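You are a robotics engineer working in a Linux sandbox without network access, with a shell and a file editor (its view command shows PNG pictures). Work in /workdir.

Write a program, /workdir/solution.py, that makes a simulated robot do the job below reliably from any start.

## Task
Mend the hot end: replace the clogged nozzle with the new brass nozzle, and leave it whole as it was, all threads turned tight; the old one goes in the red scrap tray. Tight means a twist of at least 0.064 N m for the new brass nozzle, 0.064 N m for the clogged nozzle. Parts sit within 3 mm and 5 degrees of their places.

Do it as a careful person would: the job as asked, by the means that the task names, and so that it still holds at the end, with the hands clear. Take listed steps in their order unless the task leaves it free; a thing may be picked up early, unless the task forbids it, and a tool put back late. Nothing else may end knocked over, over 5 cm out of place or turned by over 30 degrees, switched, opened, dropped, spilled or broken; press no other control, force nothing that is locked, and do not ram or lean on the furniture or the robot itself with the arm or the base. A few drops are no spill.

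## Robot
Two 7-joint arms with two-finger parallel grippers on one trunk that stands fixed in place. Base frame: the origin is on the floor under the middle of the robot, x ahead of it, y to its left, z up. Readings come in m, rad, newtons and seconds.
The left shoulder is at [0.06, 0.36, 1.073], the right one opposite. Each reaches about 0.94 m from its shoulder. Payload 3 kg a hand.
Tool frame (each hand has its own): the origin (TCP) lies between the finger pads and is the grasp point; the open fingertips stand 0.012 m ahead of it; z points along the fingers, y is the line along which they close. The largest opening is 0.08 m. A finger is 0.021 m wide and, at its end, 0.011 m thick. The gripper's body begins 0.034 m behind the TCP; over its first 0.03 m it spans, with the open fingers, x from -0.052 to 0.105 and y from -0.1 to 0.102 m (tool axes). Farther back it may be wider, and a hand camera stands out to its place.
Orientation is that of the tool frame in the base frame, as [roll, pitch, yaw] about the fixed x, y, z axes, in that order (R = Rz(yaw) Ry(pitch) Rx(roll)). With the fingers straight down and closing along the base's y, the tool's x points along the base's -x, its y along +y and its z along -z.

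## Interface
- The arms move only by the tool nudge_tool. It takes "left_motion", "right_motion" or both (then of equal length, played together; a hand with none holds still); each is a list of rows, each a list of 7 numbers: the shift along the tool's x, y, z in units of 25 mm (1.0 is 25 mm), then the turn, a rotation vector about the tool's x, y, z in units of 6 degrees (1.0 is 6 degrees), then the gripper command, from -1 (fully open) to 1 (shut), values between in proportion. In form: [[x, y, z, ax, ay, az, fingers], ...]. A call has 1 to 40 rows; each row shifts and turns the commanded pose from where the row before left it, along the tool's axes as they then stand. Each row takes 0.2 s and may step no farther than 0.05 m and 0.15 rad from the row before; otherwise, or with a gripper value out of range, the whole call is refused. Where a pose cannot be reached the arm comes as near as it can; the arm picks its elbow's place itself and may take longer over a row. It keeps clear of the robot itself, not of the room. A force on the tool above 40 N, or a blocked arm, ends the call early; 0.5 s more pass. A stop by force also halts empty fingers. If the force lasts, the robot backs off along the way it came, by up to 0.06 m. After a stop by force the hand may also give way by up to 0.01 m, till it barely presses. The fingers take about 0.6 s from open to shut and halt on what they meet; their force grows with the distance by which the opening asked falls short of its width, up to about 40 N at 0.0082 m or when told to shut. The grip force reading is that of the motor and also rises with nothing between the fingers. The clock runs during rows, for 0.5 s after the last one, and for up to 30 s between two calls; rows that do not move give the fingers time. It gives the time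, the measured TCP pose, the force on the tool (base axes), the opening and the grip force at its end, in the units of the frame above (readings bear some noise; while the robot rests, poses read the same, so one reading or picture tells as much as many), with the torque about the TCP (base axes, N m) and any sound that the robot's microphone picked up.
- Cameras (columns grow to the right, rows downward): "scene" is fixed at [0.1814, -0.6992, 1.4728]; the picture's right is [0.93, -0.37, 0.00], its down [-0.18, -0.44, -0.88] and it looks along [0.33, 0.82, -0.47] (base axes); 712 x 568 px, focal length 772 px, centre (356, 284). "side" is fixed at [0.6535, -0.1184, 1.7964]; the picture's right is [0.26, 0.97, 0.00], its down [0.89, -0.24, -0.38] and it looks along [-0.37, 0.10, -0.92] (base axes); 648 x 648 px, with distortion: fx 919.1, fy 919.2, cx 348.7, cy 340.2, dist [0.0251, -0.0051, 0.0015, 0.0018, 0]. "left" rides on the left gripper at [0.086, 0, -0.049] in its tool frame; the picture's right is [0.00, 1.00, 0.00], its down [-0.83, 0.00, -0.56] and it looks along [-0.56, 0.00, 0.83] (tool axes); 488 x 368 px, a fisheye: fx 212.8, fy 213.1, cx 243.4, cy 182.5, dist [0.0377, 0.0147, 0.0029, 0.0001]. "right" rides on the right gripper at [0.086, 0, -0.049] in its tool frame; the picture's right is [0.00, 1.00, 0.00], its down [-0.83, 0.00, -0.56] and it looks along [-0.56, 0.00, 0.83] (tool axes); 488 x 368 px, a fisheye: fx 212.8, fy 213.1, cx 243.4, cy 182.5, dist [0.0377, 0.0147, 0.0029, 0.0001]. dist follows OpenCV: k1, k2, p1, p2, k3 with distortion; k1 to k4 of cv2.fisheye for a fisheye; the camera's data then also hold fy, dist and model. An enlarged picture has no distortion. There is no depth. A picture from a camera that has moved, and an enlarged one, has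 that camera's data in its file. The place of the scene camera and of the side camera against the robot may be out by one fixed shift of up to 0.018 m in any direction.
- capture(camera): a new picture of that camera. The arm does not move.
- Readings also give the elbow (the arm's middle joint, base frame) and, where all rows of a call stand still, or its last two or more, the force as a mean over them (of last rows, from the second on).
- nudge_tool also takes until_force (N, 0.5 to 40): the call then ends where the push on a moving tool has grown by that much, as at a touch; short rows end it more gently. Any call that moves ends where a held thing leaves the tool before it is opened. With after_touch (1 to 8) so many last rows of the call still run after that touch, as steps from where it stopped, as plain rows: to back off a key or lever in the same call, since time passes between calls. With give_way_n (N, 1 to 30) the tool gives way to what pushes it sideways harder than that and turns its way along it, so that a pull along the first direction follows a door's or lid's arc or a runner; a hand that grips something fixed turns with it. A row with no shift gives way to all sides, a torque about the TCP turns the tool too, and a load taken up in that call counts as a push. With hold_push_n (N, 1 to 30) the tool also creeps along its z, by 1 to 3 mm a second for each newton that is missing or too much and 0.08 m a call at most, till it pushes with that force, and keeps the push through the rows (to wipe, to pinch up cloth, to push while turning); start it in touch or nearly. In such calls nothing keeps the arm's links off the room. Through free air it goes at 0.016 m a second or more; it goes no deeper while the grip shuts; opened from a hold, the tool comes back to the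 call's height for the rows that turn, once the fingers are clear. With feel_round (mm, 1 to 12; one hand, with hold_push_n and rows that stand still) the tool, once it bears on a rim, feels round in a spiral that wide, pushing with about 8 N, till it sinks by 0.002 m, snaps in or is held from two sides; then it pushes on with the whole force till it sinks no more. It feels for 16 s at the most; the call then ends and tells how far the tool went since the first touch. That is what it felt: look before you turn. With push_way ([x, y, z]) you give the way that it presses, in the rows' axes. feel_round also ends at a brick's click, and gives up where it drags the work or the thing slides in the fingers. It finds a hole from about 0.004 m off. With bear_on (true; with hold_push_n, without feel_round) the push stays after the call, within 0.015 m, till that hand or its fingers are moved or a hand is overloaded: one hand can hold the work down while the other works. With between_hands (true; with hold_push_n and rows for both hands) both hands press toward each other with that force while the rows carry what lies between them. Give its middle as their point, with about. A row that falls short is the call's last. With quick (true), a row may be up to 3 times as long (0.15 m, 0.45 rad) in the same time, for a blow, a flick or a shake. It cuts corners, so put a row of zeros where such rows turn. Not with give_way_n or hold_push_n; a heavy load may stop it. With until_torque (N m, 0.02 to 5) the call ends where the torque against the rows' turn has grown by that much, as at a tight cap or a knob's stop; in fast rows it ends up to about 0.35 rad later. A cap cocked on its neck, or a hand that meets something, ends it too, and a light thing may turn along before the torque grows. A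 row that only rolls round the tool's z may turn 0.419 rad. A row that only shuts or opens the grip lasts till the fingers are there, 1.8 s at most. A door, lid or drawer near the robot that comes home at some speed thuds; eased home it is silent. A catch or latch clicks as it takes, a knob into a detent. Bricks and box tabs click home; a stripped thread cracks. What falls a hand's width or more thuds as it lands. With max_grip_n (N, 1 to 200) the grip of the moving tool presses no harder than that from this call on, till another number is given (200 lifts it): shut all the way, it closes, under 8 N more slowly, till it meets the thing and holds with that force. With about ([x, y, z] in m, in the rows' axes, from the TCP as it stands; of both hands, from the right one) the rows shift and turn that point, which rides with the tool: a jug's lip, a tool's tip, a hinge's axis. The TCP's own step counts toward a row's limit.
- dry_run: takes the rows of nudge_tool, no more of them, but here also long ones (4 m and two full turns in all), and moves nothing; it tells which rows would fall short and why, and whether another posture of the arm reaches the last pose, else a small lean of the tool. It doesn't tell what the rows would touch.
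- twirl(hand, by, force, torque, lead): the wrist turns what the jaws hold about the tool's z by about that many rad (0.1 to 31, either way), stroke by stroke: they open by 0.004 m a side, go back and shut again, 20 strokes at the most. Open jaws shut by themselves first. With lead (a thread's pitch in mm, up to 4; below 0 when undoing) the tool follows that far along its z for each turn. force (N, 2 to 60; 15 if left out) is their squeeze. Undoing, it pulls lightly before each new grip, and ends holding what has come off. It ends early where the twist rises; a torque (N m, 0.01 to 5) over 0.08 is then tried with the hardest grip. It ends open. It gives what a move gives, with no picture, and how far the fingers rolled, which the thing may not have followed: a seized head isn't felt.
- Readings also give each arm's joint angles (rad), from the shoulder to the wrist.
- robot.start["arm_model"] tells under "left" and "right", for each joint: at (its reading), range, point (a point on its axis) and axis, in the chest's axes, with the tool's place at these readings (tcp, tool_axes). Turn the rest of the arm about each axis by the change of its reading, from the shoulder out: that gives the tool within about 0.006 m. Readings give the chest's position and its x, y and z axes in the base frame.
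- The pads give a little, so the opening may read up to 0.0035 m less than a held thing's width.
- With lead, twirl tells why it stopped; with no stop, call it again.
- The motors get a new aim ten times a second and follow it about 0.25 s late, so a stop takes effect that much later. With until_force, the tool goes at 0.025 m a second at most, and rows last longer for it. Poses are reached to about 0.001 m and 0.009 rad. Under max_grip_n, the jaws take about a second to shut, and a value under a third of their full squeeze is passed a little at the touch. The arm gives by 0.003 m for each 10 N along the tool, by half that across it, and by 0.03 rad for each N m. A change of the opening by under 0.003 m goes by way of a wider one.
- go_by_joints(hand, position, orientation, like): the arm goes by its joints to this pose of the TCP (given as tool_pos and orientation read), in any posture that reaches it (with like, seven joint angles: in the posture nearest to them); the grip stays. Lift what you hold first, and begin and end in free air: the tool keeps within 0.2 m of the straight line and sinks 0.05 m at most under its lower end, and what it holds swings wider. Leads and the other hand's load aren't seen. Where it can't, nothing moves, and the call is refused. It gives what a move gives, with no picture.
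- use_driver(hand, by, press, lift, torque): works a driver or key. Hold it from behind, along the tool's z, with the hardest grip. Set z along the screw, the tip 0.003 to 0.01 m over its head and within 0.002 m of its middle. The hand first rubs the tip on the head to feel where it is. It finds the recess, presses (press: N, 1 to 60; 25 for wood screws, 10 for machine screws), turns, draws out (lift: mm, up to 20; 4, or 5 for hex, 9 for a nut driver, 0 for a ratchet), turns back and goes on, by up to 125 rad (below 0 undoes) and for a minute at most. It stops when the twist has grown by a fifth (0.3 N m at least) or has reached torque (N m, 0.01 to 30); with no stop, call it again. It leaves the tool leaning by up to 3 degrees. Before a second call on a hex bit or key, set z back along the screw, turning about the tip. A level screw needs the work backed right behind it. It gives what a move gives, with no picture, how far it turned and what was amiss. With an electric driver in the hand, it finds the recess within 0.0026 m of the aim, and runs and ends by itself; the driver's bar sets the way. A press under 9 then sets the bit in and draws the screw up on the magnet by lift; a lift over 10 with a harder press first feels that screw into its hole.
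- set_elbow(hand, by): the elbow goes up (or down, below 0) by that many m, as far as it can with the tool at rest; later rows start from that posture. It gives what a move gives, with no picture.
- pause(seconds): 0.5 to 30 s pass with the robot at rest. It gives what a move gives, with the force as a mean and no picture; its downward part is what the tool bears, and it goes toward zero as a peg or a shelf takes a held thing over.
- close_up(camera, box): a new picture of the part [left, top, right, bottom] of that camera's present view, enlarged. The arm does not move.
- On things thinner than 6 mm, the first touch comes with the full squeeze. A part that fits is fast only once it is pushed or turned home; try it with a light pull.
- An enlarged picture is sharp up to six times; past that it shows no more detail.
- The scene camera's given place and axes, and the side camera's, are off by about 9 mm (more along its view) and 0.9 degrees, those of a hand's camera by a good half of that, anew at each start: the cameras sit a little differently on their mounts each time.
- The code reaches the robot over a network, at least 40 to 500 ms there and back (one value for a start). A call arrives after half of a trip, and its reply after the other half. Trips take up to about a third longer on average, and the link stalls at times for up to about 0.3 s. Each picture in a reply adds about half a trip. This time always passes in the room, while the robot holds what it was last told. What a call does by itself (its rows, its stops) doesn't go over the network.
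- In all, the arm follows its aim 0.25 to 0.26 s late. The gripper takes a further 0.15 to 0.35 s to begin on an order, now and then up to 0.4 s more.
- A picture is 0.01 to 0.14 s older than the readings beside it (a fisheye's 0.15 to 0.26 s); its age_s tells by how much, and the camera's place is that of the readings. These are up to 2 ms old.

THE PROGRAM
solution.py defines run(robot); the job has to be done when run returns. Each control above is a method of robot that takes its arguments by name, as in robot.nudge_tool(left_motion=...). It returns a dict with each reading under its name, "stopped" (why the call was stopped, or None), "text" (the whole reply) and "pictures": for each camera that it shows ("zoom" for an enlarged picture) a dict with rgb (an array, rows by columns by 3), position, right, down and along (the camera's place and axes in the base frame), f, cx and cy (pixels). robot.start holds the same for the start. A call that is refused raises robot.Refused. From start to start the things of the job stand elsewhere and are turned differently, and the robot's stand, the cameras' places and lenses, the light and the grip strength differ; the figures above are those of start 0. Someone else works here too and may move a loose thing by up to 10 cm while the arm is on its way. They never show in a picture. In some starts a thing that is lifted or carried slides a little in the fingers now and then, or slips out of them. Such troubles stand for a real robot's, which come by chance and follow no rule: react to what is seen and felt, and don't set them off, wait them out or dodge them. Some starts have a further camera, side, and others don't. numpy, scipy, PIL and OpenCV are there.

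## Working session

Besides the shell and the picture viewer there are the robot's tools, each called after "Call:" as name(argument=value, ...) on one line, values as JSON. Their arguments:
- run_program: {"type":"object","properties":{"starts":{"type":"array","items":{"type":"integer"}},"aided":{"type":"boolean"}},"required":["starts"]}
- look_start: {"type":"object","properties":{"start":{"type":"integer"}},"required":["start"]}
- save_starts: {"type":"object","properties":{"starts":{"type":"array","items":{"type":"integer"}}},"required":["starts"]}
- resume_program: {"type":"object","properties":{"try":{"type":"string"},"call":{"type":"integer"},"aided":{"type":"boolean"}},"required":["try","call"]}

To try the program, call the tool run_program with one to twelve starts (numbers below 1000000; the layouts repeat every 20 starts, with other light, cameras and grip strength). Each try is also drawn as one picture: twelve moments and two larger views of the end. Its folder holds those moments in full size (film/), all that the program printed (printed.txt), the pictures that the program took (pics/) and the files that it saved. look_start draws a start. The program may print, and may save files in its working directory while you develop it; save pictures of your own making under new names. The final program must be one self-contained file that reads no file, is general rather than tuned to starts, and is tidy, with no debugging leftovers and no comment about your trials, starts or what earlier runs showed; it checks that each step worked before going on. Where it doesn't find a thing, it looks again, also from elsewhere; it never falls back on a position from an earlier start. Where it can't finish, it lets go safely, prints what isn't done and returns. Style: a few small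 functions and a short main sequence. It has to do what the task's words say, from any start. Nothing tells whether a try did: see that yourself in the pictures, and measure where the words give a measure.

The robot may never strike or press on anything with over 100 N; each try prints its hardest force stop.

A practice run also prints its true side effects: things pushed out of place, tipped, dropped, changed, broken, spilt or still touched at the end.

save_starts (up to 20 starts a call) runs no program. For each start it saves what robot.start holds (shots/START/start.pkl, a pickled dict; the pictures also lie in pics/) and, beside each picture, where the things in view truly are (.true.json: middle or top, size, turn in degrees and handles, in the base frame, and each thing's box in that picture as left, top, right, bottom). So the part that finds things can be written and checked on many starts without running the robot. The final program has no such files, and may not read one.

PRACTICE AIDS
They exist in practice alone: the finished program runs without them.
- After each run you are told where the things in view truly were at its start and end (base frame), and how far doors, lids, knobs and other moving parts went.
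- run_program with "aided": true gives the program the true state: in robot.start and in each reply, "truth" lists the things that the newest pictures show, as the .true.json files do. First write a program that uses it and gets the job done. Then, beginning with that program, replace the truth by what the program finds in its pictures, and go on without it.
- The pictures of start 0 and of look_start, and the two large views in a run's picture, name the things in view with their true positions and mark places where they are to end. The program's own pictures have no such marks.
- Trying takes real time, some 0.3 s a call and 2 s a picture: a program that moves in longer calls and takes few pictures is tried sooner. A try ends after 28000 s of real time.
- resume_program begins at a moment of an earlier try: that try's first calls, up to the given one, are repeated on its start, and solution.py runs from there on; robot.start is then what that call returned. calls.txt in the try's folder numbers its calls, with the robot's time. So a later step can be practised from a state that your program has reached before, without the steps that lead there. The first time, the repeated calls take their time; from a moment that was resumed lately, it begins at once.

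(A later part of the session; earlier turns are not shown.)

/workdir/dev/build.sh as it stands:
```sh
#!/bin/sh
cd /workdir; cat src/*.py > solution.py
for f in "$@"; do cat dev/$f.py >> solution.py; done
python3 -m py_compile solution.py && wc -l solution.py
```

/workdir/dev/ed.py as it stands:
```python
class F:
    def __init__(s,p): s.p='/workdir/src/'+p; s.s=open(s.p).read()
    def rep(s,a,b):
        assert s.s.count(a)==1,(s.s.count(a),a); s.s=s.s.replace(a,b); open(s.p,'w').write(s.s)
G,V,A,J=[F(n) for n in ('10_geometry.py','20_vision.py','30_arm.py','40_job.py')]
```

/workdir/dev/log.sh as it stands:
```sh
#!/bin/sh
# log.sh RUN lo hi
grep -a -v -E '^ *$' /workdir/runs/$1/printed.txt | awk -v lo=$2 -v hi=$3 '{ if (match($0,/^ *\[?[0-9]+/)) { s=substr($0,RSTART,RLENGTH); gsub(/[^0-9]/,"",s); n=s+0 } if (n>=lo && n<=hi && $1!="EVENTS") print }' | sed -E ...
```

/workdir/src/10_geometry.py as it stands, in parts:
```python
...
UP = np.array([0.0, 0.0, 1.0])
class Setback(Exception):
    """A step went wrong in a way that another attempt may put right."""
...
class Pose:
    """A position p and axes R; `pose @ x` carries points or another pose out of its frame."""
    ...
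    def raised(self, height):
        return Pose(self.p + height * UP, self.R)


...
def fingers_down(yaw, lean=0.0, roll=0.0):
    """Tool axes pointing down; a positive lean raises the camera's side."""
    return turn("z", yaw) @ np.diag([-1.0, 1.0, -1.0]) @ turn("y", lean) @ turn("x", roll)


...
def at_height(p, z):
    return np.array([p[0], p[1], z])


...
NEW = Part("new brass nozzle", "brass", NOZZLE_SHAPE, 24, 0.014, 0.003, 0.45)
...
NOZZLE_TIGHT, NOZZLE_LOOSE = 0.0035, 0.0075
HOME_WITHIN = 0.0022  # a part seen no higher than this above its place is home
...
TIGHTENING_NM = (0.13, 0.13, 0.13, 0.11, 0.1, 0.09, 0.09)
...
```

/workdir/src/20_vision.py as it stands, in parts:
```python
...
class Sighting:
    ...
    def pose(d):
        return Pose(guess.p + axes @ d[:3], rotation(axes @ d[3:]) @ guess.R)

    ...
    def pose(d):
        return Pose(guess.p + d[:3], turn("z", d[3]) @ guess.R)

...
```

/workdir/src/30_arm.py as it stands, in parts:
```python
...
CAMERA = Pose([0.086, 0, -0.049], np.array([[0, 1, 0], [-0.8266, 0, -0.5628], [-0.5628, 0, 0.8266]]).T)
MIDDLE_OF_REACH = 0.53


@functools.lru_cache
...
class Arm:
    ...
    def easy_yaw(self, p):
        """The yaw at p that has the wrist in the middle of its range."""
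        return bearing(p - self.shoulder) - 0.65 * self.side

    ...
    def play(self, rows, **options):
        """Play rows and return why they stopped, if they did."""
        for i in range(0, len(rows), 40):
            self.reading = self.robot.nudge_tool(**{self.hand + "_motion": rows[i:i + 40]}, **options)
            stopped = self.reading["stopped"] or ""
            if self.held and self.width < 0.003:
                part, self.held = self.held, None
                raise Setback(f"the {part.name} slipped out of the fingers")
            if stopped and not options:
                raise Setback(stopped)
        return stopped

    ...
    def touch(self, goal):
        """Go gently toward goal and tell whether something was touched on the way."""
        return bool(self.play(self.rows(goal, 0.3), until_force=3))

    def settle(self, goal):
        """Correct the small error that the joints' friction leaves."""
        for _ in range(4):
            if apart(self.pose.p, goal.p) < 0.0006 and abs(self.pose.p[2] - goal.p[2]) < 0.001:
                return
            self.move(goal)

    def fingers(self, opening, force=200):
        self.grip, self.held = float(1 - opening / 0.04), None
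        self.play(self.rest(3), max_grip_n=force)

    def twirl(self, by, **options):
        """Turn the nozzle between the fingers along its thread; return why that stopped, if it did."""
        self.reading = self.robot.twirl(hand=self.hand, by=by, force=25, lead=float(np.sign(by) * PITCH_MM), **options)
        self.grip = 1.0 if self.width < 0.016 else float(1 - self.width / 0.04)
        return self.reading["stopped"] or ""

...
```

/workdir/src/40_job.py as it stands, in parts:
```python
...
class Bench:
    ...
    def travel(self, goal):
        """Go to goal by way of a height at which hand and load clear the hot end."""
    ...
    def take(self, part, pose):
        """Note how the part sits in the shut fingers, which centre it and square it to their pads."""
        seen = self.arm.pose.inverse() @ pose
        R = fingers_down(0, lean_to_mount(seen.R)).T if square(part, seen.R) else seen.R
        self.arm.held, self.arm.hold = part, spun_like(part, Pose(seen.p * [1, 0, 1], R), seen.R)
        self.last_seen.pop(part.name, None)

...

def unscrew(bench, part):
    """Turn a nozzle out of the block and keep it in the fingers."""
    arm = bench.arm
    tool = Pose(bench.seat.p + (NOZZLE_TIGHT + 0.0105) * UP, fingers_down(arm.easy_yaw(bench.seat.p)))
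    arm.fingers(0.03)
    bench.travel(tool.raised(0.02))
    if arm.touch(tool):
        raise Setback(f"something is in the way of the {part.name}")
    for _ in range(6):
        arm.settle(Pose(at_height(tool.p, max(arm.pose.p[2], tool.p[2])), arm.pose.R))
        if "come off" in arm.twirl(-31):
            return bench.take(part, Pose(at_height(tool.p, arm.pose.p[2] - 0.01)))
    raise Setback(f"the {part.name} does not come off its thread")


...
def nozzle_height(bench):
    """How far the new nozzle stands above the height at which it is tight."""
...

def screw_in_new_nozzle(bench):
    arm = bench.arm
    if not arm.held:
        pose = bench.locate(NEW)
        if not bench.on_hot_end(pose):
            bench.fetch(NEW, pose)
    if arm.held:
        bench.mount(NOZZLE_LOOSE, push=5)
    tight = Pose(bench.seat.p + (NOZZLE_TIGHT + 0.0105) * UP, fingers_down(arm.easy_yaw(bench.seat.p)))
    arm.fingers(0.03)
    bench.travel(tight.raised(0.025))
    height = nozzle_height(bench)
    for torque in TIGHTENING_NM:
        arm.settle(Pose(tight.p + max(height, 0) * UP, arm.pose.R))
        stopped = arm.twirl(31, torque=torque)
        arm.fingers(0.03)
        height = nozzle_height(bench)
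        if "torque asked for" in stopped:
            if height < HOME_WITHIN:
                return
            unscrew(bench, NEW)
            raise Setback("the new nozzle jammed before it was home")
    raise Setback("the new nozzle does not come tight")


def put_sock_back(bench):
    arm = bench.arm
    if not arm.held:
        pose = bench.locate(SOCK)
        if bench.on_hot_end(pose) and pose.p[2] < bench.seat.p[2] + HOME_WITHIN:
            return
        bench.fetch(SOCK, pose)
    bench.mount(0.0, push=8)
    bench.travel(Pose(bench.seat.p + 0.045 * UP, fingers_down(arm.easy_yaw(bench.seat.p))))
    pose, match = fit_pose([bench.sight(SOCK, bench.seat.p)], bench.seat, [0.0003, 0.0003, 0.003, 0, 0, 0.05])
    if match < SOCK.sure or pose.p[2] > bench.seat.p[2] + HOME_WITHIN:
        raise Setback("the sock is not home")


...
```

```bash
cd /workdir/dev && python3 - <<'E'
from ed import *
J.rep('''def unscrew(bench, part):
    """Turn a nozzle out of the block and keep it in the fingers."""
    arm = bench.arm
    tool = Pose(bench.seat.p + (NOZZLE_TIGHT + 0.0105) * UP, fingers_down(arm.easy_yaw(bench.seat.p)))
    arm.fingers(0.03)
    bench.travel(tool.raised(0.02))
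    if arm.touch(tool):
        raise Setback(f"something is in the way of the {part.name}")
    for _ in range(6):
        arm.settle(Pose(at_height(tool.p, max(arm.pose.p[2], tool.p[2])), arm.pose.R))
        if "come off" in arm.twirl(-31):
            return bench.take(part, Pose(at_height(tool.p, arm.pose.p[2] - 0.01)))
''','''def hover(bench):
    """Open the fingers above the hot end; return the pose in which they would turn a tight nozzle."""
    tool = Pose(bench.seat.p + (NOZZLE_TIGHT + 0.0105) * UP, fingers_down(bench.arm.easy_yaw(bench.seat.p)))
    bench.arm.fingers(0.03)
    bench.travel(tool.raised(0.028))
    return tool


def unscrew(bench, part):
    """Turn a nozzle out of the block and keep it in the fingers, unless it drops."""
    arm, tool = bench.arm, hover(bench)
    if arm.touch(tool):
        raise Setback(f"something is in the way of the {part.name}")
    for _ in range(6):
        arm.settle(Pose(at_height(tool.p, max(arm.pose.p[2], tool.p[2])), arm.pose.R))
        stopped = arm.twirl(-31)
        if arm.width < EMPTY:
            return
        if "come off" in stopped:
            bench.take(part, Pose(at_height(tool.p, arm.pose.p[2] - 0.01)))
            return
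''')
A.rep("if self.held and self.width < 0.003:","if self.held and self.width < EMPTY:")
A.rep("MIDDLE_OF_REACH = 0.53\n","MIDDLE_OF_REACH = 0.53\nEMPTY = 0.003  # shut fingers that read less than this hold nothing\n")
J.rep('''    tight = Pose(bench.seat.p + (NOZZLE_TIGHT + 0.0105) * UP, fingers_down(arm.easy_yaw(bench.seat.p)))
    arm.fingers(0.03)
    bench.travel(tight.raised(0.025))
    height = nozzle_height(bench)
    for torque in TIGHTENING_NM:
        arm.settle(Pose(tight.p + max(height, 0) * UP, arm.pose.R))
        stopped = arm.twirl(31, torque=torque)
        arm.fingers(0.03)
        height = nozzle_height(bench)
        if "torque asked for" in stopped:
            if height < HOME_WITHIN:
                return
            unscrew(bench, NEW)
            raise Setback("the new nozzle jammed before it was home")
    raise Setback("the new nozzle does not come tight")
''','''    tighten(bench)
''')
J.rep('''def screw_in_new_nozzle(bench):
''','''def tighten(bench):
    """Turn the new nozzle in till the twist rises, and see that it is home by then."""
    tool = hover(bench)
    height = nozzle_height(bench)
    for torque in TIGHTENING_NM:
        bench.arm.settle(tool.raised(max(height, 0)))
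        tight = "torque asked for" in bench.arm.twirl(31, torque=torque)
        hover(bench)
        height = nozzle_height(bench)
        if tight and height < HOME_WITHIN:
            return
        if tight:
            unscrew(bench, NEW)
            raise Setback("the new nozzle jammed before it was home")
    raise Setback("the new nozzle does not come tight")


def screw_in_new_nozzle(bench):
''')
J.rep('''    bench.travel(Pose(bench.seat.p + 0.045 * UP, fingers_down(arm.easy_yaw(bench.seat.p))))
    pose, match''','''    bench.travel(Pose(bench.seat.p + 0.045 * UP, fingers_down(arm.easy_yaw(bench.seat.p))))
    pose, match''')
E
cd /workdir; dev/build.sh; grep -a -h "twirl" runs/02[4-7]*/printed.txt | grep -a "'by': 31" | sed -E "s/.*'torque': ([0-9.]+)\}/\1/; s/fingers rolled: [-0-9.]+//; s/strokes: [0-9]+//; s/[0-9]\.[0-9]{3,}/N/g" | sort | uniq -c | sort -rn | cut -c1-260
```

```text
953 solution.py
     28 0.13  | 
     19 0.13  |  | stopped: the twist at the wrist rose to the torque asked for
      2 0.11  |  | stopped: the twist at the wrist rose to the torque asked for
      1 0.11  | 
      1 0.1  |  | stopped: the twist at the wrist rose to the torque asked for
```

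```bash
cd /workdir; dev/build.sh wrap shift
```

```text
1036 solution.py
```

Call:
run_program(starts=[45,43,52,53,56,59], aided=true)

```text
start 45: the program ran to its end; ended at 744 s after 277 calls; force stops 0; side effects: none; picture: runs/032_start45/film.png
truly, at the start (base frame, m): new brass nozzle middle [0.522, 0.294, 0.913], turned -108.0 degrees; silicone sock middle [0.435, 0.11, 0.972], turned -90.0 degrees; clogged nozzle middle [0.435, 0.11, 0.976], turned -90.0 degrees; scrap top [0.435, -0.04, 0.904], turned -90.0 degrees; red scrap tray middle [0.435, -0.04, 0.911], turned -90.0 degrees; filament end middle [0.6, 0.485, 0.901], turned -90.0 degrees; sponge middle [0.66, 0.425, 0.916]; printed box cover middle [0.64, 0.19, 0.907], turned -99.0 degrees; sanding block middle [0.635, 0.315, 0.914], turned -18.0 degrees; nozzle holder middle [0.425, 0.245, 0.907], turned -90.0 degrees; peeled brim middle [0.735, 0.176, 0.9], turned 40.0 degrees; sample tray middle [0.86, 0.01, 0.914], turned -90.0 degrees; spare build plate middle [0.69, 0.59, 0.902], turned -83.0 degrees
truly, at the end (base frame, m): new brass nozzle middle [0.435, 0.11, 0.976], turned -36.0 degrees; silicone sock middle [0.435, 0.11, 0.972], turned -91.0 degrees; clogged nozzle middle [0.436, -0.039, 0.917], turned 26.0 degrees; scrap top [0.435, -0.04, 0.904], turned -90.0 degrees; filament end middle [0.6, 0.485, 0.901], turned -90.0 degrees
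                                                                                                                                                                                                                                                                                                                                                                                                                                                                                                                                                                                                                                                                                                                                                                                                                                                                                                                                                                                                                                                                                                                                                                                                                                                                                                                                                                                                                                                                                                                                                                                                                                                                                                                                                                                                                                                                                                                                                                                                                                                                                                                                                                                                                                                                                                    
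EVENTS 115:Setback: the new brass nozzle is for the other arm to reach ; 145:Setback: the hand finds no room around the new brass nozzle ; 219:Setback: the silicone sock slipped out of the fingers ; 242:Setback: the silicone sock had to be laid better first ; 277:The hot end is mended.

start 43: the program ran to its end; ended at 656 s after 228 calls; force stops 0; side effects: none; picture: runs/032_start43/film.png
truly, at the start (base frame, m): new brass nozzle middle [0.379, 0.249, 0.913], turned 97.0 degrees; silicone sock middle [0.435, 0.06, 0.972], turned -90.0 degrees; clogged nozzle middle [0.435, 0.06, 0.976], turned -90.0 degrees; scrap top [0.435, -0.09, 0.904], turned -90.0 degrees; nozzle holder middle [0.425, 0.195, 0.907], turned -90.0 degrees; sanding block middle [0.635, 0.265, 0.914], turned -18.0 degrees; sponge middle [0.66, 0.375, 0.916]; filament end middle [0.6, 0.435, 0.901], turned -90.0 degrees; printed box cover middle [0.64, 0.14, 0.907], turned -99.0 degrees; red scrap tray middle [0.435, -0.09, 0.911], turned -90.0 degrees; printed test pin middle [0.77, 0.235, 0.925], turned -90.0 degrees; peeled brim middle [0.735, 0.126, 0.9], turned 40.0 degrees; sample tray middle [0.86, -0.04, 0.914], turned -90.0 degrees; printed fit gauge middle [0.8, 0.3, 0.914], turned -70.0 degrees; spare build plate middle [0.69, 0.54, 0.902], turned -83.0 degrees
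truly, at the end (base frame, m): new brass nozzle middle [0.435, 0.06, 0.976], turned -36.0 degrees; silicone sock middle [0.435, 0.06, 0.972], turned -90.0 degrees; clogged nozzle middle [0.436, -0.093, 0.917], turned -90.0 degrees; scrap top [0.435, -0.09, 0.904], turned -90.0 degrees
                                                                                                                                                                                                                                                                                                                                                                                                                                                                                                                                                                                                                                                                                                                                                                                                                                                                                                                                                                                                                                                                                                                                                                                                                                                                                                                                                                                                                                                                                                                                                                                                                                                                                                                                                                                                                                                                                                                                                                                                                                                                                                                                                                                              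                                                                                                                                                                         
EVENTS 104:Setback: the new brass nozzle is for the other arm to reach ; 200:Setback: the silicone sock does not go into its place ; 211:Setback: the silicone sock does not go into its place ; 228:The hot end is mended.

start 52: the program ran to its end; ended at 692 s after 219 calls; force stops 0; side effects: none; picture: runs/032_start52/film.png
truly, at the start (base frame, m): new brass nozzle middle [0.219, 0.017, 0.913], turned -179.0 degrees; silicone sock middle [0.285, -0.04, 0.972], turned -90.0 degrees; clogged nozzle middle [0.285, -0.04, 0.976], turned -90.0 degrees; scrap top [0.368, -0.026, 0.904], turned 74.0 degrees; sanding block middle [0.485, 0.165, 0.914], turned -18.0 degrees; printed test pin middle [0.62, 0.135, 0.925], turned -90.0 degrees; printed box cover middle [0.49, 0.04, 0.907], turned -99.0 degrees; sponge middle [0.51, 0.275, 0.916]; peeled brim middle [0.585, 0.026, 0.9], turned 40.0 degrees; printed fit gauge middle [0.65, 0.2, 0.914], turned -70.0 degrees; red scrap tray middle [0.368, -0.026, 0.911], turned 74.0 degrees; sample tray middle [0.71, -0.14, 0.914], turned -90.0 degrees; filament end middle [0.449, 0.335, 0.901], turned -90.0 degrees; nozzle holder middle [0.275, 0.095, 0.907], turned -90.0 degrees; soaking tub middle [0.76, 0.08, 0.938], turned -90.0 degrees; bed glue tin middle [0.67, 0.31, 0.91], turned -114.0 degrees
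truly, at the end (base frame, m): new brass nozzle middle [0.285, -0.04, 0.976], turned -130.0 degrees; silicone sock middle [0.285, -0.04, 0.972], turned -90.0 degrees; clogged nozzle middle [0.368, -0.026, 0.917], turned 166.0 degrees; scrap top [0.368, -0.025, 0.904], turned 74.0 degrees; spare build plate middle [0.54, 0.44, 0.902], turned -83.0 degrees
                                                                                                                                                                                                                                                                                                                                                                                                                                                                                                                                                                                                                                                                                                                                                                                                                                                                                                                                                                                                                                                                                                                                                                                                                                                                                                                                                                                                                                                                                                                                                                                                                                                                                                                                                                                                                                                                                                                                                                                                                                                                                                                       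                                                                                                                                                                                                                                                                                                                                                                        
EVENTS 115:Setback: the new brass nozzle is for the other arm to reach ; 219:The hot end is mended.

start 53: the program ran to its end; ended at 595 s after 211 calls; force stops 0; side effects: none; picture: runs/032_start53/film.png
truly, at the start (base frame, m): new brass nozzle middle [0.425, -0.107, 0.913], turned -151.0 degrees; silicone sock middle [0.335, -0.09, 0.972], turned -90.0 degrees; clogged nozzle middle [0.335, -0.09, 0.976], turned -90.0 degrees; scrap top [0.412, 0.012, 0.904], turned 100.0 degrees; sponge middle [0.56, 0.225, 0.916]; printed test pin middle [0.67, 0.085, 0.925], turned -90.0 degrees; printed fit gauge middle [0.7, 0.15, 0.914], turned -70.0 degrees; sanding block middle [0.535, 0.115, 0.914], turned -18.0 degrees; bed glue tin middle [0.72, 0.26, 0.91], turned -114.0 degrees; filament end middle [0.499, 0.285, 0.901], turned -90.0 degrees; felt dauber middle [0.735, 0.35, 0.935], turned -90.0 degrees; glue tin lid middle [0.79, 0.2, 0.904], turned -90.0 degrees; printed box cover middle [0.54, -0.01, 0.907], turned -99.0 degrees; spare build plate middle [0.59, 0.39, 0.902], turned -83.0 degrees; peeled brim middle [0.635, -0.024, 0.9], turned 40.0 degrees; soaking tub middle [0.81, 0.03, 0.938], turned -90.0 degrees
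truly, at the end (base frame, m): new brass nozzle middle [0.335, -0.09, 0.976], turned -141.0 degrees; silicone sock middle [0.335, -0.09, 0.972], turned -90.0 degrees; clogged nozzle middle [0.414, 0.013, 0.917], turned -118.0 degrees; scrap top [0.412, 0.012, 0.904], turned 100.0 degrees
                                                                                                                                                                                                                                                                                                                                                                                                                                                                                                                                                                                                                                                                                                                                                                                                                                                                                                                                                                                                                                                                                                                                                                                                                                                                                                                                                                                                                                                                                                                                                                                                                                                                                                                                                                                                                                                                                                                                                                                                                                                                                                                                                                                           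                                                                                                                                                                                                                                                                                                    
EVENTS 106:Setback: the new brass nozzle is for the other arm to reach ; 211:The hot end is mended.

start 56: the program ran to its end; ended at 609 s after 211 calls; force stops 0; side effects: none; picture: runs/032_start56/film.png
truly, at the start (base frame, m): new brass nozzle middle [0.534, 0.048, 0.913], turned -37.0 degrees; silicone sock middle [0.485, -0.04, 0.972], turned -90.0 degrees; clogged nozzle middle [0.485, -0.04, 0.976], turned -90.0 degrees; scrap top [0.554, -0.1, 0.904], turned -108.0 degrees; sanding block middle [0.685, 0.165, 0.914], turned -18.0 degrees; sponge middle [0.71, 0.275, 0.916]; nozzle holder middle [0.475, 0.095, 0.907], turned -90.0 degrees; red scrap tray middle [0.554, -0.1, 0.911], turned -108.0 degrees; printed box cover middle [0.69, 0.04, 0.907], turned -99.0 degrees; printed test pin middle [0.82, 0.135, 0.925], turned -90.0 degrees; printed fit gauge middle [0.85, 0.2, 0.914], turned -70.0 degrees; peeled brim middle [0.785, 0.026, 0.9], turned 40.0 degrees; spare build plate middle [0.74, 0.44, 0.902], turned -83.0 degrees; bed glue tin middle [0.87, 0.31, 0.91], turned -114.0 degrees; felt dauber middle [0.885, 0.4, 0.935], turned -90.0 degrees
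truly, at the end (base frame, m): new brass nozzle middle [0.485, -0.04, 0.976], turned -76.0 degrees; silicone sock middle [0.485, -0.04, 0.972], turned -90.0 degrees; clogged nozzle middle [0.555, -0.1, 0.917], turned -36.0 degrees; scrap top [0.554, -0.1, 0.904], turned -108.0 degrees
                                                                                                                                                                                                                                                                                                                                                                                                                                                                                                                                                                                                                                                                                                                                                                                                                                                                                                                                                                                                                                                                                                                                                                                                                                                                                                                                                                                                                                                                                                                                                                                                                                                                                                                                                                                                                                                                                                                                                                                                                                                                                                                                                                                              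                                                                                                                                                                                                                                                                                                 
EVENTS 104:Setback: the new brass nozzle is for the other arm to reach ; 211:The hot end is mended.

start 59: the program ran to its end; ended at 507 s after 166 calls; force stops 0; side effects: none; picture: runs/032_start59/film.png
truly, at the start (base frame, m): new brass nozzle middle [0.456, 0.026, 0.919], turned -85.0 degrees; silicone sock middle [0.435, 0.06, 0.972], turned -90.0 degrees; clogged nozzle middle [0.435, 0.06, 0.976], turned -90.0 degrees; scrap top [0.435, -0.09, 0.904], turned -90.0 degrees; sanding block middle [0.635, 0.265, 0.914], turned -18.0 degrees; sponge middle [0.66, 0.375, 0.916]; printed box cover middle [0.64, 0.14, 0.907], turned -99.0 degrees; nozzle holder middle [0.425, 0.195, 0.907], turned -90.0 degrees; printed test pin middle [0.77, 0.235, 0.925], turned -90.0 degrees; filament end middle [0.6, 0.435, 0.901], turned -90.0 degrees; peeled brim middle [0.735, 0.126, 0.9], turned 40.0 degrees; printed fit gauge middle [0.8, 0.3, 0.914], turned -70.0 degrees; red scrap tray middle [0.435, -0.09, 0.911], turned -90.0 degrees; bed glue tin middle [0.82, 0.41, 0.91], turned -114.0 degrees; spare build plate middle [0.69, 0.54, 0.902], turned -83.0 degrees; soaking tub middle [0.91, 0.18, 0.938], turned -90.0 degrees
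truly, at the end (base frame, m): new brass nozzle middle [0.435, 0.06, 0.976], turned -36.0 degrees; silicone sock middle [0.435, 0.06, 0.972], turned -90.0 degrees; clogged nozzle middle [0.436, -0.092, 0.917], turned -14.0 degrees; scrap top [0.435, -0.091, 0.904], turned -90.0 degrees
                                                                                                                                                                                                                                                                                                                                                                                                                                                                                                                                                                                                                                                                                                                                                                                                                                                                                                                                                                                                                                                                                                                                                                                                                                                                                                                                                                                                                                                                                                                                                                                                                                                                                                                                                                                                                                                                                                                                                                                                                                                                                                                                                                                             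                                                                                                                                                                                                                                                                                                                
EVENTS 102:Setback: it found no way there; nothing moved ; 165:The hot end is mended.
```

```bash
cd /workdir; dev/log.sh 032_start43 190 228 330 | grep -v "^ *\[" ; dev/log.sh 032_start43 0 228 200 | grep -a "cal \|fit silicone" | sed -n '10p;21,40p'
```

```text
190 579.4 [0.5523 0.0606 0.9182] yaw 165 lean 0 w 0.0379 {'until_force': 3} 
191 580.8 [0.5516 0.0588 0.9194] yaw 165 lean -0 w 0.0379 
193 584.2 [0.5515 0.0588 0.9194] yaw 165 lean 0 w 0.0256 g30 
195 587.1 [0.5491 0.0596 1.0193] yaw 165 lean 0 w 0.0256 hold [0.3 0. 7.1] true [-0.2 -0.3 7.3] tilt 1 
196 593.8 [0.437 0.058 1.0197] yaw 0 lean 1 w 0.0256 hold [0.3 0. 7.1] true [-1.1 -0. 6.7] tilt 1 
197 595.4 [0.4363 0.0591 1.0145] yaw -0 lean 1 w 0.0256 hold [0.3 0. 7.1] true [-0.8 -0.1 6.5] tilt 1 
199 597.8 [0.4361 0.0592 0.9914] yaw -0 lean 1 w 0.0256 {'until_force': 3} hold [ 0.3 -0. 5.9] true [-1. -0.2 6.4] tilt 1 
200 603.8 [0.4371 0.0608 0.9896] yaw -1 lean 1 w 0.0256 {'hold_push_n': 8, 'feel_round': 2} hold [ 0.3 -0. 5.9] true [0. 0.2 6.6] tilt 1 the left tool went since the first touch: [0.0006, 0.0013, 0.0002] | stopped in row 5 (left hand): it sank and bears again, or is held from two sides
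Setback: the silicone sock does not go into its place
202 605.9 [0.4368 0.0622 1.017 ] yaw -1 lean 1 w 0.0256 hold [ 0.3 -0. 5.9] true [-0.3 -0.2 7. ] tilt 1 
203 607.4 [0.4367 0.0595 1.0177] yaw -0 lean 1 w 0.0256 hold [ 0.3 -0. 5.9] true [-0.4 -0.5 6.7] tilt 1 
204 608.8 [0.4355 0.0594 1.0132] yaw 0 lean 1 w 0.0256 hold [ 0.3 -0. 5.9] true [-0.6 -0.4 6.2] tilt 1 
206 611.1 [0.4375 0.0584 0.9898] yaw 0 lean 0 w 0.0256 {'until_force': 3} hold [ 0.3 -0. 5.5] true [-0.5 -0.4 6.8] tilt 1 
207 612.6 [0.4368 0.0589 0.9906] yaw -0 lean 1 w 0.0256 hold [ 0.3 -0. 5.5] true [-0.3 0.1 6.6] tilt 1 
208 614.0 [0.4359 0.0597 0.9907] yaw -0 lean 1 w 0.0256 hold [ 0.3 -0. 5.5] true [-1.2 0.3 6.7] tilt 1 
209 615.5 [0.4368 0.0603 0.9916] yaw 0 lean 0 w 0.0256 hold [ 0.3 -0. 5.5] true [-0.2 0.7 6.6] tilt 1 
210 617.0 [0.437 0.0591 0.9906] yaw 0 lean 1 w 0.0256 hold [ 0.3 -0. 5.5] true [-0.1 -0.1 6.6] tilt 1 
211 622.4 [0.4358 0.0611 0.9896] yaw -1 lean 0 w 0.0256 {'hold_push_n': 8, 'feel_round': 3} hold [ 0.3 -0. 5.5] true [-0.2 -0. 6.6] tilt 1 the left tool went since the first touch: [-0.0012, 0.0019, 0.0001] | stopped in row 5 (left hand): it sank and bears again, or is held from two sides
Setback: the silicone sock does not go into its place
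213 624.6 [0.4362 0.0614 1.0162] yaw -1 lean 0 w 0.0256 hold [ 0.3 -0. 5.5] true [-0.8 -0.3 6.2] tilt 1 
214 626.1 [0.436 0.0595 1.0176] yaw 0 lean 1 w 0.0256 hold [ 0.3 -0. 5.5] true [-0.1 0.5 6.6] tilt 1 
215 627.5 [0.435 0.0603 1.0122] yaw -0 lean 0 w 0.0256 hold [ 0.3 -0. 5.5] true [-0. -0.3 6.2] tilt 1 
217 629.8 [0.4335 0.0589 0.9914] yaw 0 lean 0 w 0.0256 {'until_force': 3} hold [0.3 0. 5.4] true [-0.5 0.1 6.4] tilt 1 
218 631.3 [0.4357 0.0592 0.99 ] yaw 0 lean 1 w 0.0256 hold [0.3 0. 5.4] true [-0.4 -0.2 7. ] tilt 1 
219 632.7 [0.4356 0.0593 0.9913] yaw -0 lean 1 w 0.0256 hold [0.3 0. 5.4] true [-0.5 -0.3 7.3] tilt 1 
220 634.1 [0.4352 0.0604 0.9911] yaw -0 lean 1 w 0.0256 hold [0.3 0. 5.4] true [ 0.1 -0.4 7.1] tilt 1 
221 635.5 [0.435 0.0588 0.9903] yaw 0 lean 0 w 0.0256 hold [0.3 0. 5.4] true [-0. 0.2 7.3] tilt 1 
222 641.3 [0.4345 0.0598 0.9787] yaw -0 lean -0 w 0.0256 {'hold_push_n': 8, 'feel_round': 4} hold [0.3 0. 5.4] true [-0.5 0.2 6.7] tilt 0 the left tool went since the first touch: [-0.0005, 0.001, -0.0109] | heard: snap | stopped in row 5 (left hand): it sank and bears again, or is held from two sides
223 642.9 [0.4345 0.0598 0.9787] yaw -0 lean -0 w 0.0373 g200 
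224 644.5 [0.4351 0.0604 1.0111] yaw -0 lean -0 w 0.0373 
225 647.9 [0.4346 0.059 1.0175] yaw -76 lean -0 w 0.0373 
227 651.5 [0.4355 0.0587 1.3045] yaw -76 lean -0 w 0.0373 
228 655.7 [0.4381 0.5627 1.301 ] yaw -0 lean 0 w 0.0373 
The hot end is mended.
 cal [0.4354 0.0596 0.9714] tilt 0 head 0 yaw -0.1 err [ 0.4 -0.4 -0.6] (true tilt 0 yaw -90.0) [-6.8 5.2 3. 7.1 2.8 2.4]
 [125] fit silicone sock q 0.28 [0.5508 0.0604 0.9067] tilt 0 head -74 yaw 166.1 err [-1.2 0.4 -5.3] (true tilt 0 yaw 75.0)
 cal [0.552 0.0589 0.9124] tilt 0 head 0 yaw 165.2 err [-0. -1.1 0.4] (true tilt 0 yaw 75.0) [ 2.9 4. -1.6 -0.7 -5.2 -0.8]
 [184] fit silicone sock q 0.81 [0.5518 0.0587 0.9123] tilt 1 head 21 yaw -15.1 err [-0.2 -1.3 0.3] (true tilt 0 yaw 75.0)
 [189] fit silicone sock q 0.86 [0.5517 0.0587 0.9123] tilt 1 head 21 yaw 164.9 err [-0.3 -1.3 0.3] (true tilt 0 yaw 75.0)
 [192] fit silicone sock q 0.80 [0.5515 0.0589 0.9125] tilt 1 head 21 yaw 164.9 err [-0.5 -1.1 0.5] (true tilt 0 yaw 75.0)
 [198] fit silicone sock q 0.55 [0.4359 0.0591 1.0086] tilt 0 head 26 yaw -0.1 err [-1.1 0.1 0.6] (true tilt 1 yaw -90.0)
 [205] fit silicone sock q 0.45 [0.4351 0.0594 1.0077] tilt 0 head -53 yaw 0.2 err [-0.9 0.4 0.7] (true tilt 1 yaw -90.0)
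 [216] fit silicone sock q 0.40 [0.4347 0.0603 1.0068] tilt 0 head -162 yaw -0.4 err [-0.3 0.3 0.8] (true tilt 1 yaw -91.0)
 [226] fit silicone sock q 0.90 [0.4353 0.0592 0.9732] tilt 0 head 0 yaw 0.9 err [ 0.3 -0.8 1.2] (true tilt 0 yaw -90.0)
```

```bash
cd /workdir; dev/build.sh
```

```text
953 solution.py
```

Call:
run_program(starts=[132,133,134,135,137,139,140,141,142,143,144,145])

```text
start 132: the program ran to its end; ended at 500 s after 169 calls; force stops 0; side effects: none; picture: runs/033_start132/film.png
truly, at the start (base frame, m): new brass nozzle middle [0.219, 0.017, 0.913], turned -179.0 degrees; silicone sock middle [0.285, -0.04, 0.972], turned -90.0 degrees; clogged nozzle middle [0.285, -0.04, 0.976], turned -90.0 degrees; scrap top [0.368, -0.026, 0.904], turned 74.0 degrees; sanding block middle [0.485, 0.165, 0.914], turned -18.0 degrees; printed box cover middle [0.49, 0.04, 0.907], turned -99.0 degrees; printed test pin middle [0.62, 0.135, 0.925], turned -90.0 degrees; sponge middle [0.51, 0.275, 0.916]; peeled brim middle [0.585, 0.026, 0.9], turned 40.0 degrees; red scrap tray middle [0.368, -0.026, 0.911], turned 74.0 degrees; sample tray middle [0.71, -0.14, 0.914], turned -90.0 degrees; printed fit gauge middle [0.65, 0.2, 0.914], turned -70.0 degrees; nozzle holder middle [0.275, 0.095, 0.907], turned -90.0 degrees; filament end middle [0.45, 0.335, 0.901], turned -90.0 degrees; bed glue tin middle [0.67, 0.31, 0.91], turned -114.0 degrees; soaking tub middle [0.76, 0.08, 0.938], turned -90.0 degrees
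truly, at the end (base frame, m): new brass nozzle middle [0.285, -0.04, 0.976], turned -131.0 degrees; silicone sock middle [0.285, -0.04, 0.972], turned -90.0 degrees; clogged nozzle middle [0.372, -0.026, 0.917], turned 52.0 degrees; scrap top [0.368, -0.026, 0.904], turned 74.0 degrees; spare build plate middle [0.54, 0.44, 0.902], turned -83.0 degrees
The hot end is mended.

start 133: the program ran to its end; ended at 447 s after 146 calls; force stops 0; side effects: none; picture: runs/033_start133/film.png
truly, at the start (base frame, m): new brass nozzle middle [0.425, -0.107, 0.913], turned -151.0 degrees; silicone sock middle [0.335, -0.09, 0.972], turned -90.0 degrees; clogged nozzle middle [0.335, -0.09, 0.976], turned -90.0 degrees; scrap top [0.412, 0.012, 0.904], turned 100.0 degrees; sanding block middle [0.535, 0.115, 0.914], turned -18.0 degrees; sponge middle [0.56, 0.225, 0.916]; printed test pin middle [0.67, 0.085, 0.925], turned -90.0 degrees; printed box cover middle [0.54, -0.01, 0.907], turned -99.0 degrees; red scrap tray middle [0.412, 0.012, 0.911], turned 100.0 degrees; filament end middle [0.499, 0.285, 0.901], turned -90.0 degrees; printed fit gauge middle [0.7, 0.15, 0.914], turned -70.0 degrees; peeled brim middle [0.635, -0.024, 0.9], turned 40.0 degrees; nozzle holder middle [0.325, 0.045, 0.907], turned -90.0 degrees; bed glue tin middle [0.72, 0.26, 0.91], turned -114.0 degrees; sample tray middle [0.76, -0.19, 0.914], turned -90.0 degrees; spare build plate middle [0.59, 0.39, 0.902], turned -83.0 degrees
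truly, at the end (base frame, m): new brass nozzle middle [0.335, -0.09, 0.976], turned -129.0 degrees; silicone sock middle [0.335, -0.09, 0.972], turned -90.0 degrees; clogged nozzle middle [0.415, 0.01, 0.917], turned -120.0 degrees; scrap top [0.412, 0.012, 0.904], turned 100.0 degrees
The hot end is mended.

start 134: the program ran to its end; ended at 526 s after 152 calls; force stops 0; side effects: none; picture: runs/033_start134/film.png
truly, at the start (base frame, m): new brass nozzle middle [0.477, 0.008, 0.913], turned 126.0 degrees; silicone sock middle [0.335, 0.01, 0.972], turned -90.0 degrees; clogged nozzle middle [0.335, 0.01, 0.976], turned -90.0 degrees; scrap top [0.407, -0.039, 0.904], turned -95.0 degrees; printed test pin middle [0.67, 0.185, 0.925], turned -90.0 degrees; printed fit gauge middle [0.7, 0.25, 0.914], turned -70.0 degrees; sanding block middle [0.535, 0.215, 0.914], turned -18.0 degrees; sponge middle [0.56, 0.325, 0.916]; peeled brim middle [0.635, 0.076, 0.9], turned 40.0 degrees; printed box cover middle [0.54, 0.09, 0.907], turned -99.0 degrees; soaking tub middle [0.81, 0.13, 0.938], turned -90.0 degrees; bed glue tin middle [0.72, 0.36, 0.91], turned -114.0 degrees; glue tin lid middle [0.79, 0.3, 0.904], turned -90.0 degrees; filament end middle [0.499, 0.385, 0.901], turned -90.0 degrees; felt dauber middle [0.735, 0.45, 0.935], turned -90.0 degrees; spare build plate middle [0.59, 0.49, 0.902], turned -83.0 degrees
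truly, at the end (base frame, m): new brass nozzle middle [0.335, 0.01, 0.976], turned 55.0 degrees; silicone sock middle [0.335, 0.01, 0.972], turned -90.0 degrees; clogged nozzle middle [0.408, -0.039, 0.917], turned -45.0 degrees; scrap top [0.407, -0.039, 0.904], turned -95.0 degrees; spare build plate middle [0.59, 0.49, 0.902], turned -83.0 degrees
The hot end is mended.

start 135: the program ran to its end; ended at 496 s after 156 calls; force stops 0; side effects: none; picture: runs/033_start135/film.png
truly, at the start (base frame, m): new brass nozzle middle [0.342, 0.28, 0.913], turned 140.0 degrees; silicone sock middle [0.385, 0.06, 0.972], turned -90.0 degrees; clogged nozzle middle [0.385, 0.06, 0.976], turned -90.0 degrees; scrap top [0.473, 0.084, 0.904], turned -4.0 degrees; filament end middle [0.55, 0.435, 0.901], turned -90.0 degrees; sponge middle [0.61, 0.375, 0.916]; spare build plate middle [0.64, 0.54, 0.902], turned -83.0 degrees; sanding block middle [0.585, 0.265, 0.914], turned -18.0 degrees; nozzle holder middle [0.375, 0.195, 0.907], turned -90.0 degrees; bed glue tin middle [0.77, 0.41, 0.91], turned -114.0 degrees; felt dauber middle [0.785, 0.5, 0.935], turned -90.0 degrees; printed fit gauge middle [0.75, 0.3, 0.914], turned -70.0 degrees; printed test pin middle [0.72, 0.235, 0.925], turned -90.0 degrees; red scrap tray middle [0.473, 0.084, 0.911], turned -4.0 degrees; printed box cover middle [0.59, 0.14, 0.907], turned -99.0 degrees; sample tray middle [0.81, -0.04, 0.914], turned -90.0 degrees
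truly, at the end (base frame, m): new brass nozzle middle [0.385, 0.06, 0.976], turned 97.0 degrees; silicone sock middle [0.385, 0.06, 0.972], turned -90.0 degrees; clogged nozzle middle [0.475, 0.083, 0.917], turned -14.0 degrees; scrap top [0.473, 0.084, 0.904], turned -4.0 degrees; filament end middle [0.55, 0.435, 0.901], turned -90.0 degrees; spare build plate middle [0.64, 0.54, 0.902], turned -83.0 degrees
The hot end is mended.

start 137: the program ran to its end; ended at 467 s after 159 calls; force stops 0; side effects: none; picture: runs/033_start137/film.png
truly, at the start (base frame, m): new brass nozzle middle [0.263, 0.043, 0.913], turned 71.0 degrees; silicone sock middle [0.335, 0.01, 0.972], turned -90.0 degrees; clogged nozzle middle [0.335, 0.01, 0.976], turned -90.0 degrees; scrap top [0.317, -0.081, 0.904], turned 171.0 degrees; printed test pin middle [0.67, 0.185, 0.925], turned -90.0 degrees; printed fit gauge middle [0.7, 0.25, 0.914], turned -70.0 degrees; sponge middle [0.56, 0.325, 0.916]; sanding block middle [0.535, 0.215, 0.914], turned -18.0 degrees; bed glue tin middle [0.72, 0.36, 0.91], turned -114.0 degrees; glue tin lid middle [0.79, 0.3, 0.904], turned -90.0 degrees; filament end middle [0.5, 0.385, 0.901], turned -90.0 degrees; printed box cover middle [0.54, 0.09, 0.907], turned -99.0 degrees; peeled brim middle [0.635, 0.076, 0.9], turned 40.0 degrees; felt dauber middle [0.735, 0.45, 0.935], turned -90.0 degrees; soaking tub middle [0.81, 0.13, 0.938], turned -90.0 degrees; spare build plate middle [0.59, 0.49, 0.902], turned -83.0 degrees
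truly, at the end (base frame, m): new brass nozzle middle [0.335, 0.01, 0.976], turned 12.0 degrees; silicone sock middle [0.335, 0.01, 0.972], turned -90.0 degrees; clogged nozzle middle [0.317, -0.082, 0.917], turned -22.0 degrees; scrap top [0.317, -0.081, 0.904], turned 171.0 degrees; spare build plate middle [0.59, 0.49, 0.902], turned -83.0 degrees
The hot end is mended.

start 139: the program ran to its end; ended at 509 s after 151 calls; force stops 0; side effects: none; picture: runs/033_start139/film.png
truly, at the start (base frame, m): new brass nozzle middle [0.456, 0.026, 0.919], turned -85.0 degrees; silicone sock middle [0.435, 0.06, 0.972], turned -90.0 degrees; clogged nozzle middle [0.435, 0.06, 0.976], turned -90.0 degrees; scrap top [0.435, -0.09, 0.904], turned -90.0 degrees; sanding block middle [0.635, 0.265, 0.914], turned -18.0 degrees; nozzle holder middle [0.425, 0.195, 0.907], turned -90.0 degrees; printed box cover middle [0.64, 0.14, 0.907], turned -99.0 degrees; red scrap tray middle [0.435, -0.09, 0.911], turned -90.0 degrees; sponge middle [0.66, 0.375, 0.916]; printed test pin middle [0.77, 0.235, 0.925], turned -90.0 degrees; peeled brim middle [0.735, 0.126, 0.9], turned 40.0 degrees; printed fit gauge middle [0.8, 0.3, 0.914], turned -70.0 degrees; bed glue tin middle [0.82, 0.41, 0.91], turned -114.0 degrees
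truly, at the end (base frame, m): new brass nozzle middle [0.435, 0.06, 0.976], turned -126.0 degrees; silicone sock middle [0.435, 0.06, 0.972], turned -90.0 degrees; clogged nozzle middle [0.436, -0.09, 0.917], turned -149.0 degrees; scrap top [0.435, -0.09, 0.904], turned -90.0 degrees
The hot end is mended.

start 140: the program ran to its end; ended at 467 s after 152 calls; force stops 0; side effects: none; picture: runs/033_start140/film.png
truly, at the start (base frame, m): new brass nozzle middle [0.41, -0.084, 0.913], turned -115.0 degrees; silicone sock middle [0.485, 0.01, 0.972], turned -90.0 degrees; clogged nozzle middle [0.485, 0.01, 0.976], turned -90.0 degrees; scrap top [0.485, -0.14, 0.904], turned -90.0 degrees; sanding block middle [0.685, 0.215, 0.914], turned -18.0 degrees; sponge middle [0.71, 0.325, 0.916]; printed box cover middle [0.69, 0.09, 0.907], turned -99.0 degrees; red scrap tray middle [0.485, -0.14, 0.911], turned -90.0 degrees; nozzle holder middle [0.475, 0.145, 0.907], turned -90.0 degrees; printed test pin middle [0.82, 0.185, 0.925], turned -90.0 degrees; printed fit gauge middle [0.85, 0.25, 0.914], turned -70.0 degrees; peeled brim middle [0.785, 0.076, 0.9], turned 40.0 degrees; bed glue tin middle [0.87, 0.36, 0.91], turned -114.0 degrees; spare build plate middle [0.74, 0.49, 0.902], turned -83.0 degrees; felt dauber middle [0.885, 0.45, 0.935], turned -90.0 degrees; glue tin lid middle [0.94, 0.3, 0.904], turned -90.0 degrees
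truly, at the end (base frame, m): new brass nozzle middle [0.485, 0.01, 0.976], turned -113.0 degrees; silicone sock middle [0.485, 0.01, 0.972], turned -90.0 degrees; clogged nozzle middle [0.486, -0.14, 0.917], turned 69.0 degrees; scrap top [0.485, -0.139, 0.904], turned -90.0 degrees
Setback: the silicone sock does not go into its place
The hot end is mended.

start 141: the program ran to its end; ended at 536 s after 158 calls; force stops 0; side effects: none; picture: runs/033_start141/film.png
truly, at the start (base frame, m): new brass nozzle middle [0.274, 0.036, 0.913], turned -84.0 degrees; silicone sock middle [0.335, 0.06, 0.972], turned -90.0 degrees; clogged nozzle middle [0.335, 0.06, 0.976], turned -90.0 degrees; scrap top [0.335, -0.09, 0.904], turned -90.0 degrees; sanding block middle [0.535, 0.265, 0.914], turned -18.0 degrees; printed box cover middle [0.54, 0.14, 0.907], turned -99.0 degrees; sponge middle [0.56, 0.375, 0.916]; printed test pin middle [0.67, 0.235, 0.925], turned -90.0 degrees; nozzle holder middle [0.325, 0.195, 0.907], turned -90.0 degrees; peeled brim middle [0.635, 0.126, 0.9], turned 40.0 degrees; filament end middle [0.5, 0.435, 0.901], turned -90.0 degrees; printed fit gauge middle [0.7, 0.3, 0.914], turned -70.0 degrees; red scrap tray middle [0.335, -0.09, 0.911], turned -90.0 degrees; sample tray middle [0.76, -0.04, 0.914], turned -90.0 degrees; bed glue tin middle [0.72, 0.41, 0.91], turned -114.0 degrees
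truly, at the end (base frame, m): new brass nozzle middle [0.335, 0.06, 0.976], turned -54.0 degrees; silicone sock middle [0.335, 0.06, 0.972], turned -90.0 degrees; clogged nozzle middle [0.336, -0.091, 0.917], turned -86.0 degrees; scrap top [0.335, -0.09, 0.904], turned -90.0 degrees; spare build plate middle [0.59, 0.54, 0.902], turned -83.0 degrees; sponge middle [0.56, 0.375, 0.916]
The hot end is mended.

start 142: the program ran to its end; ended at 461 s after 155 calls; force stops 0; side effects: none; picture: runs/033_start142/film.png
truly, at the start (base frame, m): new brass nozzle middle [0.299, 0.181, 0.913], turned 121.0 degrees; silicone sock middle [0.385, 0.11, 0.972], turned -90.0 degrees; clogged nozzle middle [0.385, 0.11, 0.976], turned -90.0 degrees; scrap top [0.326, 0.031, 0.904], turned 160.0 degrees; sponge middle [0.61, 0.425, 0.916]; sanding block middle [0.585, 0.315, 0.914], turned -18.0 degrees; red scrap tray middle [0.326, 0.031, 0.911], turned 160.0 degrees; nozzle holder middle [0.375, 0.245, 0.907], turned -90.0 degrees; spare build plate middle [0.64, 0.59, 0.902], turned -83.0 degrees; printed box cover middle [0.59, 0.19, 0.907], turned -99.0 degrees; printed test pin middle [0.72, 0.285, 0.925], turned -90.0 degrees; printed fit gauge middle [0.75, 0.35, 0.914], turned -70.0 degrees; bed glue tin middle [0.77, 0.46, 0.91], turned -114.0 degrees; felt dauber middle [0.785, 0.55, 0.935], turned -90.0 degrees; sample tray middle [0.81, 0.01, 0.914], turned -90.0 degrees; peeled brim middle [0.685, 0.176, 0.9], turned 40.0 degrees
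truly, at the end (base frame, m): new brass nozzle middle [0.385, 0.11, 0.976], turned 150.0 degrees; silicone sock middle [0.385, 0.11, 0.972], turned -90.0 degrees; clogged nozzle middle [0.327, 0.033, 0.917], turned -132.0 degrees; scrap top [0.326, 0.032, 0.904], turned 160.0 degrees; sponge middle [0.61, 0.425, 0.916]; spare build plate middle [0.64, 0.59, 0.902], turned -83.0 degrees
The hot end is mended.

start 143: the program ran to its end; ended at 478 s after 154 calls; force stops 0; side effects: none; picture: runs/033_start143/film.png
truly, at the start (base frame, m): new brass nozzle middle [0.379, 0.249, 0.913], turned 97.0 degrees; silicone sock middle [0.435, 0.06, 0.972], turned -90.0 degrees; clogged nozzle middle [0.435, 0.06, 0.976], turned -90.0 degrees; scrap top [0.435, -0.09, 0.904], turned -90.0 degrees; nozzle holder middle [0.425, 0.195, 0.907], turned -90.0 degrees; sanding block middle [0.635, 0.265, 0.914], turned -18.0 degrees; red scrap tray middle [0.435, -0.09, 0.911], turned -90.0 degrees; printed box cover middle [0.64, 0.14, 0.907], turned -99.0 degrees; sponge middle [0.66, 0.375, 0.916]; filament end middle [0.6, 0.435, 0.901], turned -90.0 degrees; printed test pin middle [0.77, 0.235, 0.925], turned -90.0 degrees; sample tray middle [0.86, -0.04, 0.914], turned -90.0 degrees; peeled brim middle [0.735, 0.126, 0.9], turned 40.0 degrees
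truly, at the end (base frame, m): new brass nozzle middle [0.435, 0.06, 0.976], turned 99.0 degrees; silicone sock middle [0.435, 0.06, 0.972], turned -90.0 degrees; clogged nozzle middle [0.437, -0.088, 0.917], turned -88.0 degrees; scrap top [0.436, -0.089, 0.904], turned -90.0 degrees
The hot end is mended.

start 144: the program ran to its end; ended at 480 s after 150 calls; force stops 0; side effects: none; picture: runs/033_start144/film.png
truly, at the start (base frame, m): new brass nozzle middle [0.422, 0.088, 0.913], turned 173.0 degrees; silicone sock middle [0.485, -0.04, 0.972], turned -90.0 degrees; clogged nozzle middle [0.485, -0.04, 0.976], turned -90.0 degrees; scrap top [0.485, -0.19, 0.904], turned -90.0 degrees; nozzle holder middle [0.475, 0.095, 0.907], turned -90.0 degrees; sanding block middle [0.685, 0.165, 0.914], turned -18.0 degrees; red scrap tray middle [0.485, -0.19, 0.911], turned -90.0 degrees; printed box cover middle [0.69, 0.04, 0.907], turned -99.0 degrees; sponge middle [0.71, 0.275, 0.916]; printed test pin middle [0.82, 0.135, 0.925], turned -90.0 degrees; peeled brim middle [0.785, 0.026, 0.9], turned 40.0 degrees
truly, at the end (base frame, m): new brass nozzle middle [0.485, -0.04, 0.976], turned 160.0 degrees; silicone sock middle [0.485, -0.04, 0.972], turned -90.0 degrees; clogged nozzle middle [0.486, -0.188, 0.917], turned 99.0 degrees; scrap top [0.485, -0.19, 0.904], turned -90.0 degrees
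The hot end is mended.

start 145: the program ran to its end; ended at 440 s after 146 calls; force stops 0; side effects: none; picture: runs/033_start145/film.png
truly, at the start (base frame, m): new brass nozzle middle [0.522, 0.294, 0.913], turned -108.0 degrees; silicone sock middle [0.435, 0.11, 0.972], turned -90.0 degrees; clogged nozzle middle [0.435, 0.11, 0.976], turned -90.0 degrees; scrap top [0.435, -0.04, 0.904], turned -90.0 degrees; red scrap tray middle [0.435, -0.04, 0.911], turned -90.0 degrees; nozzle holder middle [0.425, 0.245, 0.907], turned -90.0 degrees; sanding block middle [0.635, 0.315, 0.914], turned -18.0 degrees; sponge middle [0.66, 0.425, 0.916]; printed box cover middle [0.64, 0.19, 0.907], turned -99.0 degrees; printed test pin middle [0.77, 0.285, 0.925], turned -90.0 degrees; printed fit gauge middle [0.8, 0.35, 0.914], turned -70.0 degrees; spare build plate middle [0.69, 0.59, 0.902], turned -83.0 degrees; peeled brim middle [0.735, 0.176, 0.9], turned 40.0 degrees; bed glue tin middle [0.82, 0.46, 0.91], turned -114.0 degrees
truly, at the end (base frame, m): new brass nozzle middle [0.435, 0.11, 0.976], turned -60.0 degrees; silicone sock middle [0.435, 0.11, 0.972], turned -90.0 degrees; clogged nozzle middle [0.438, -0.042, 0.917], turned 22.0 degrees; scrap top [0.435, -0.04, 0.904], turned -90.0 degrees
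The hot end is mended.
```

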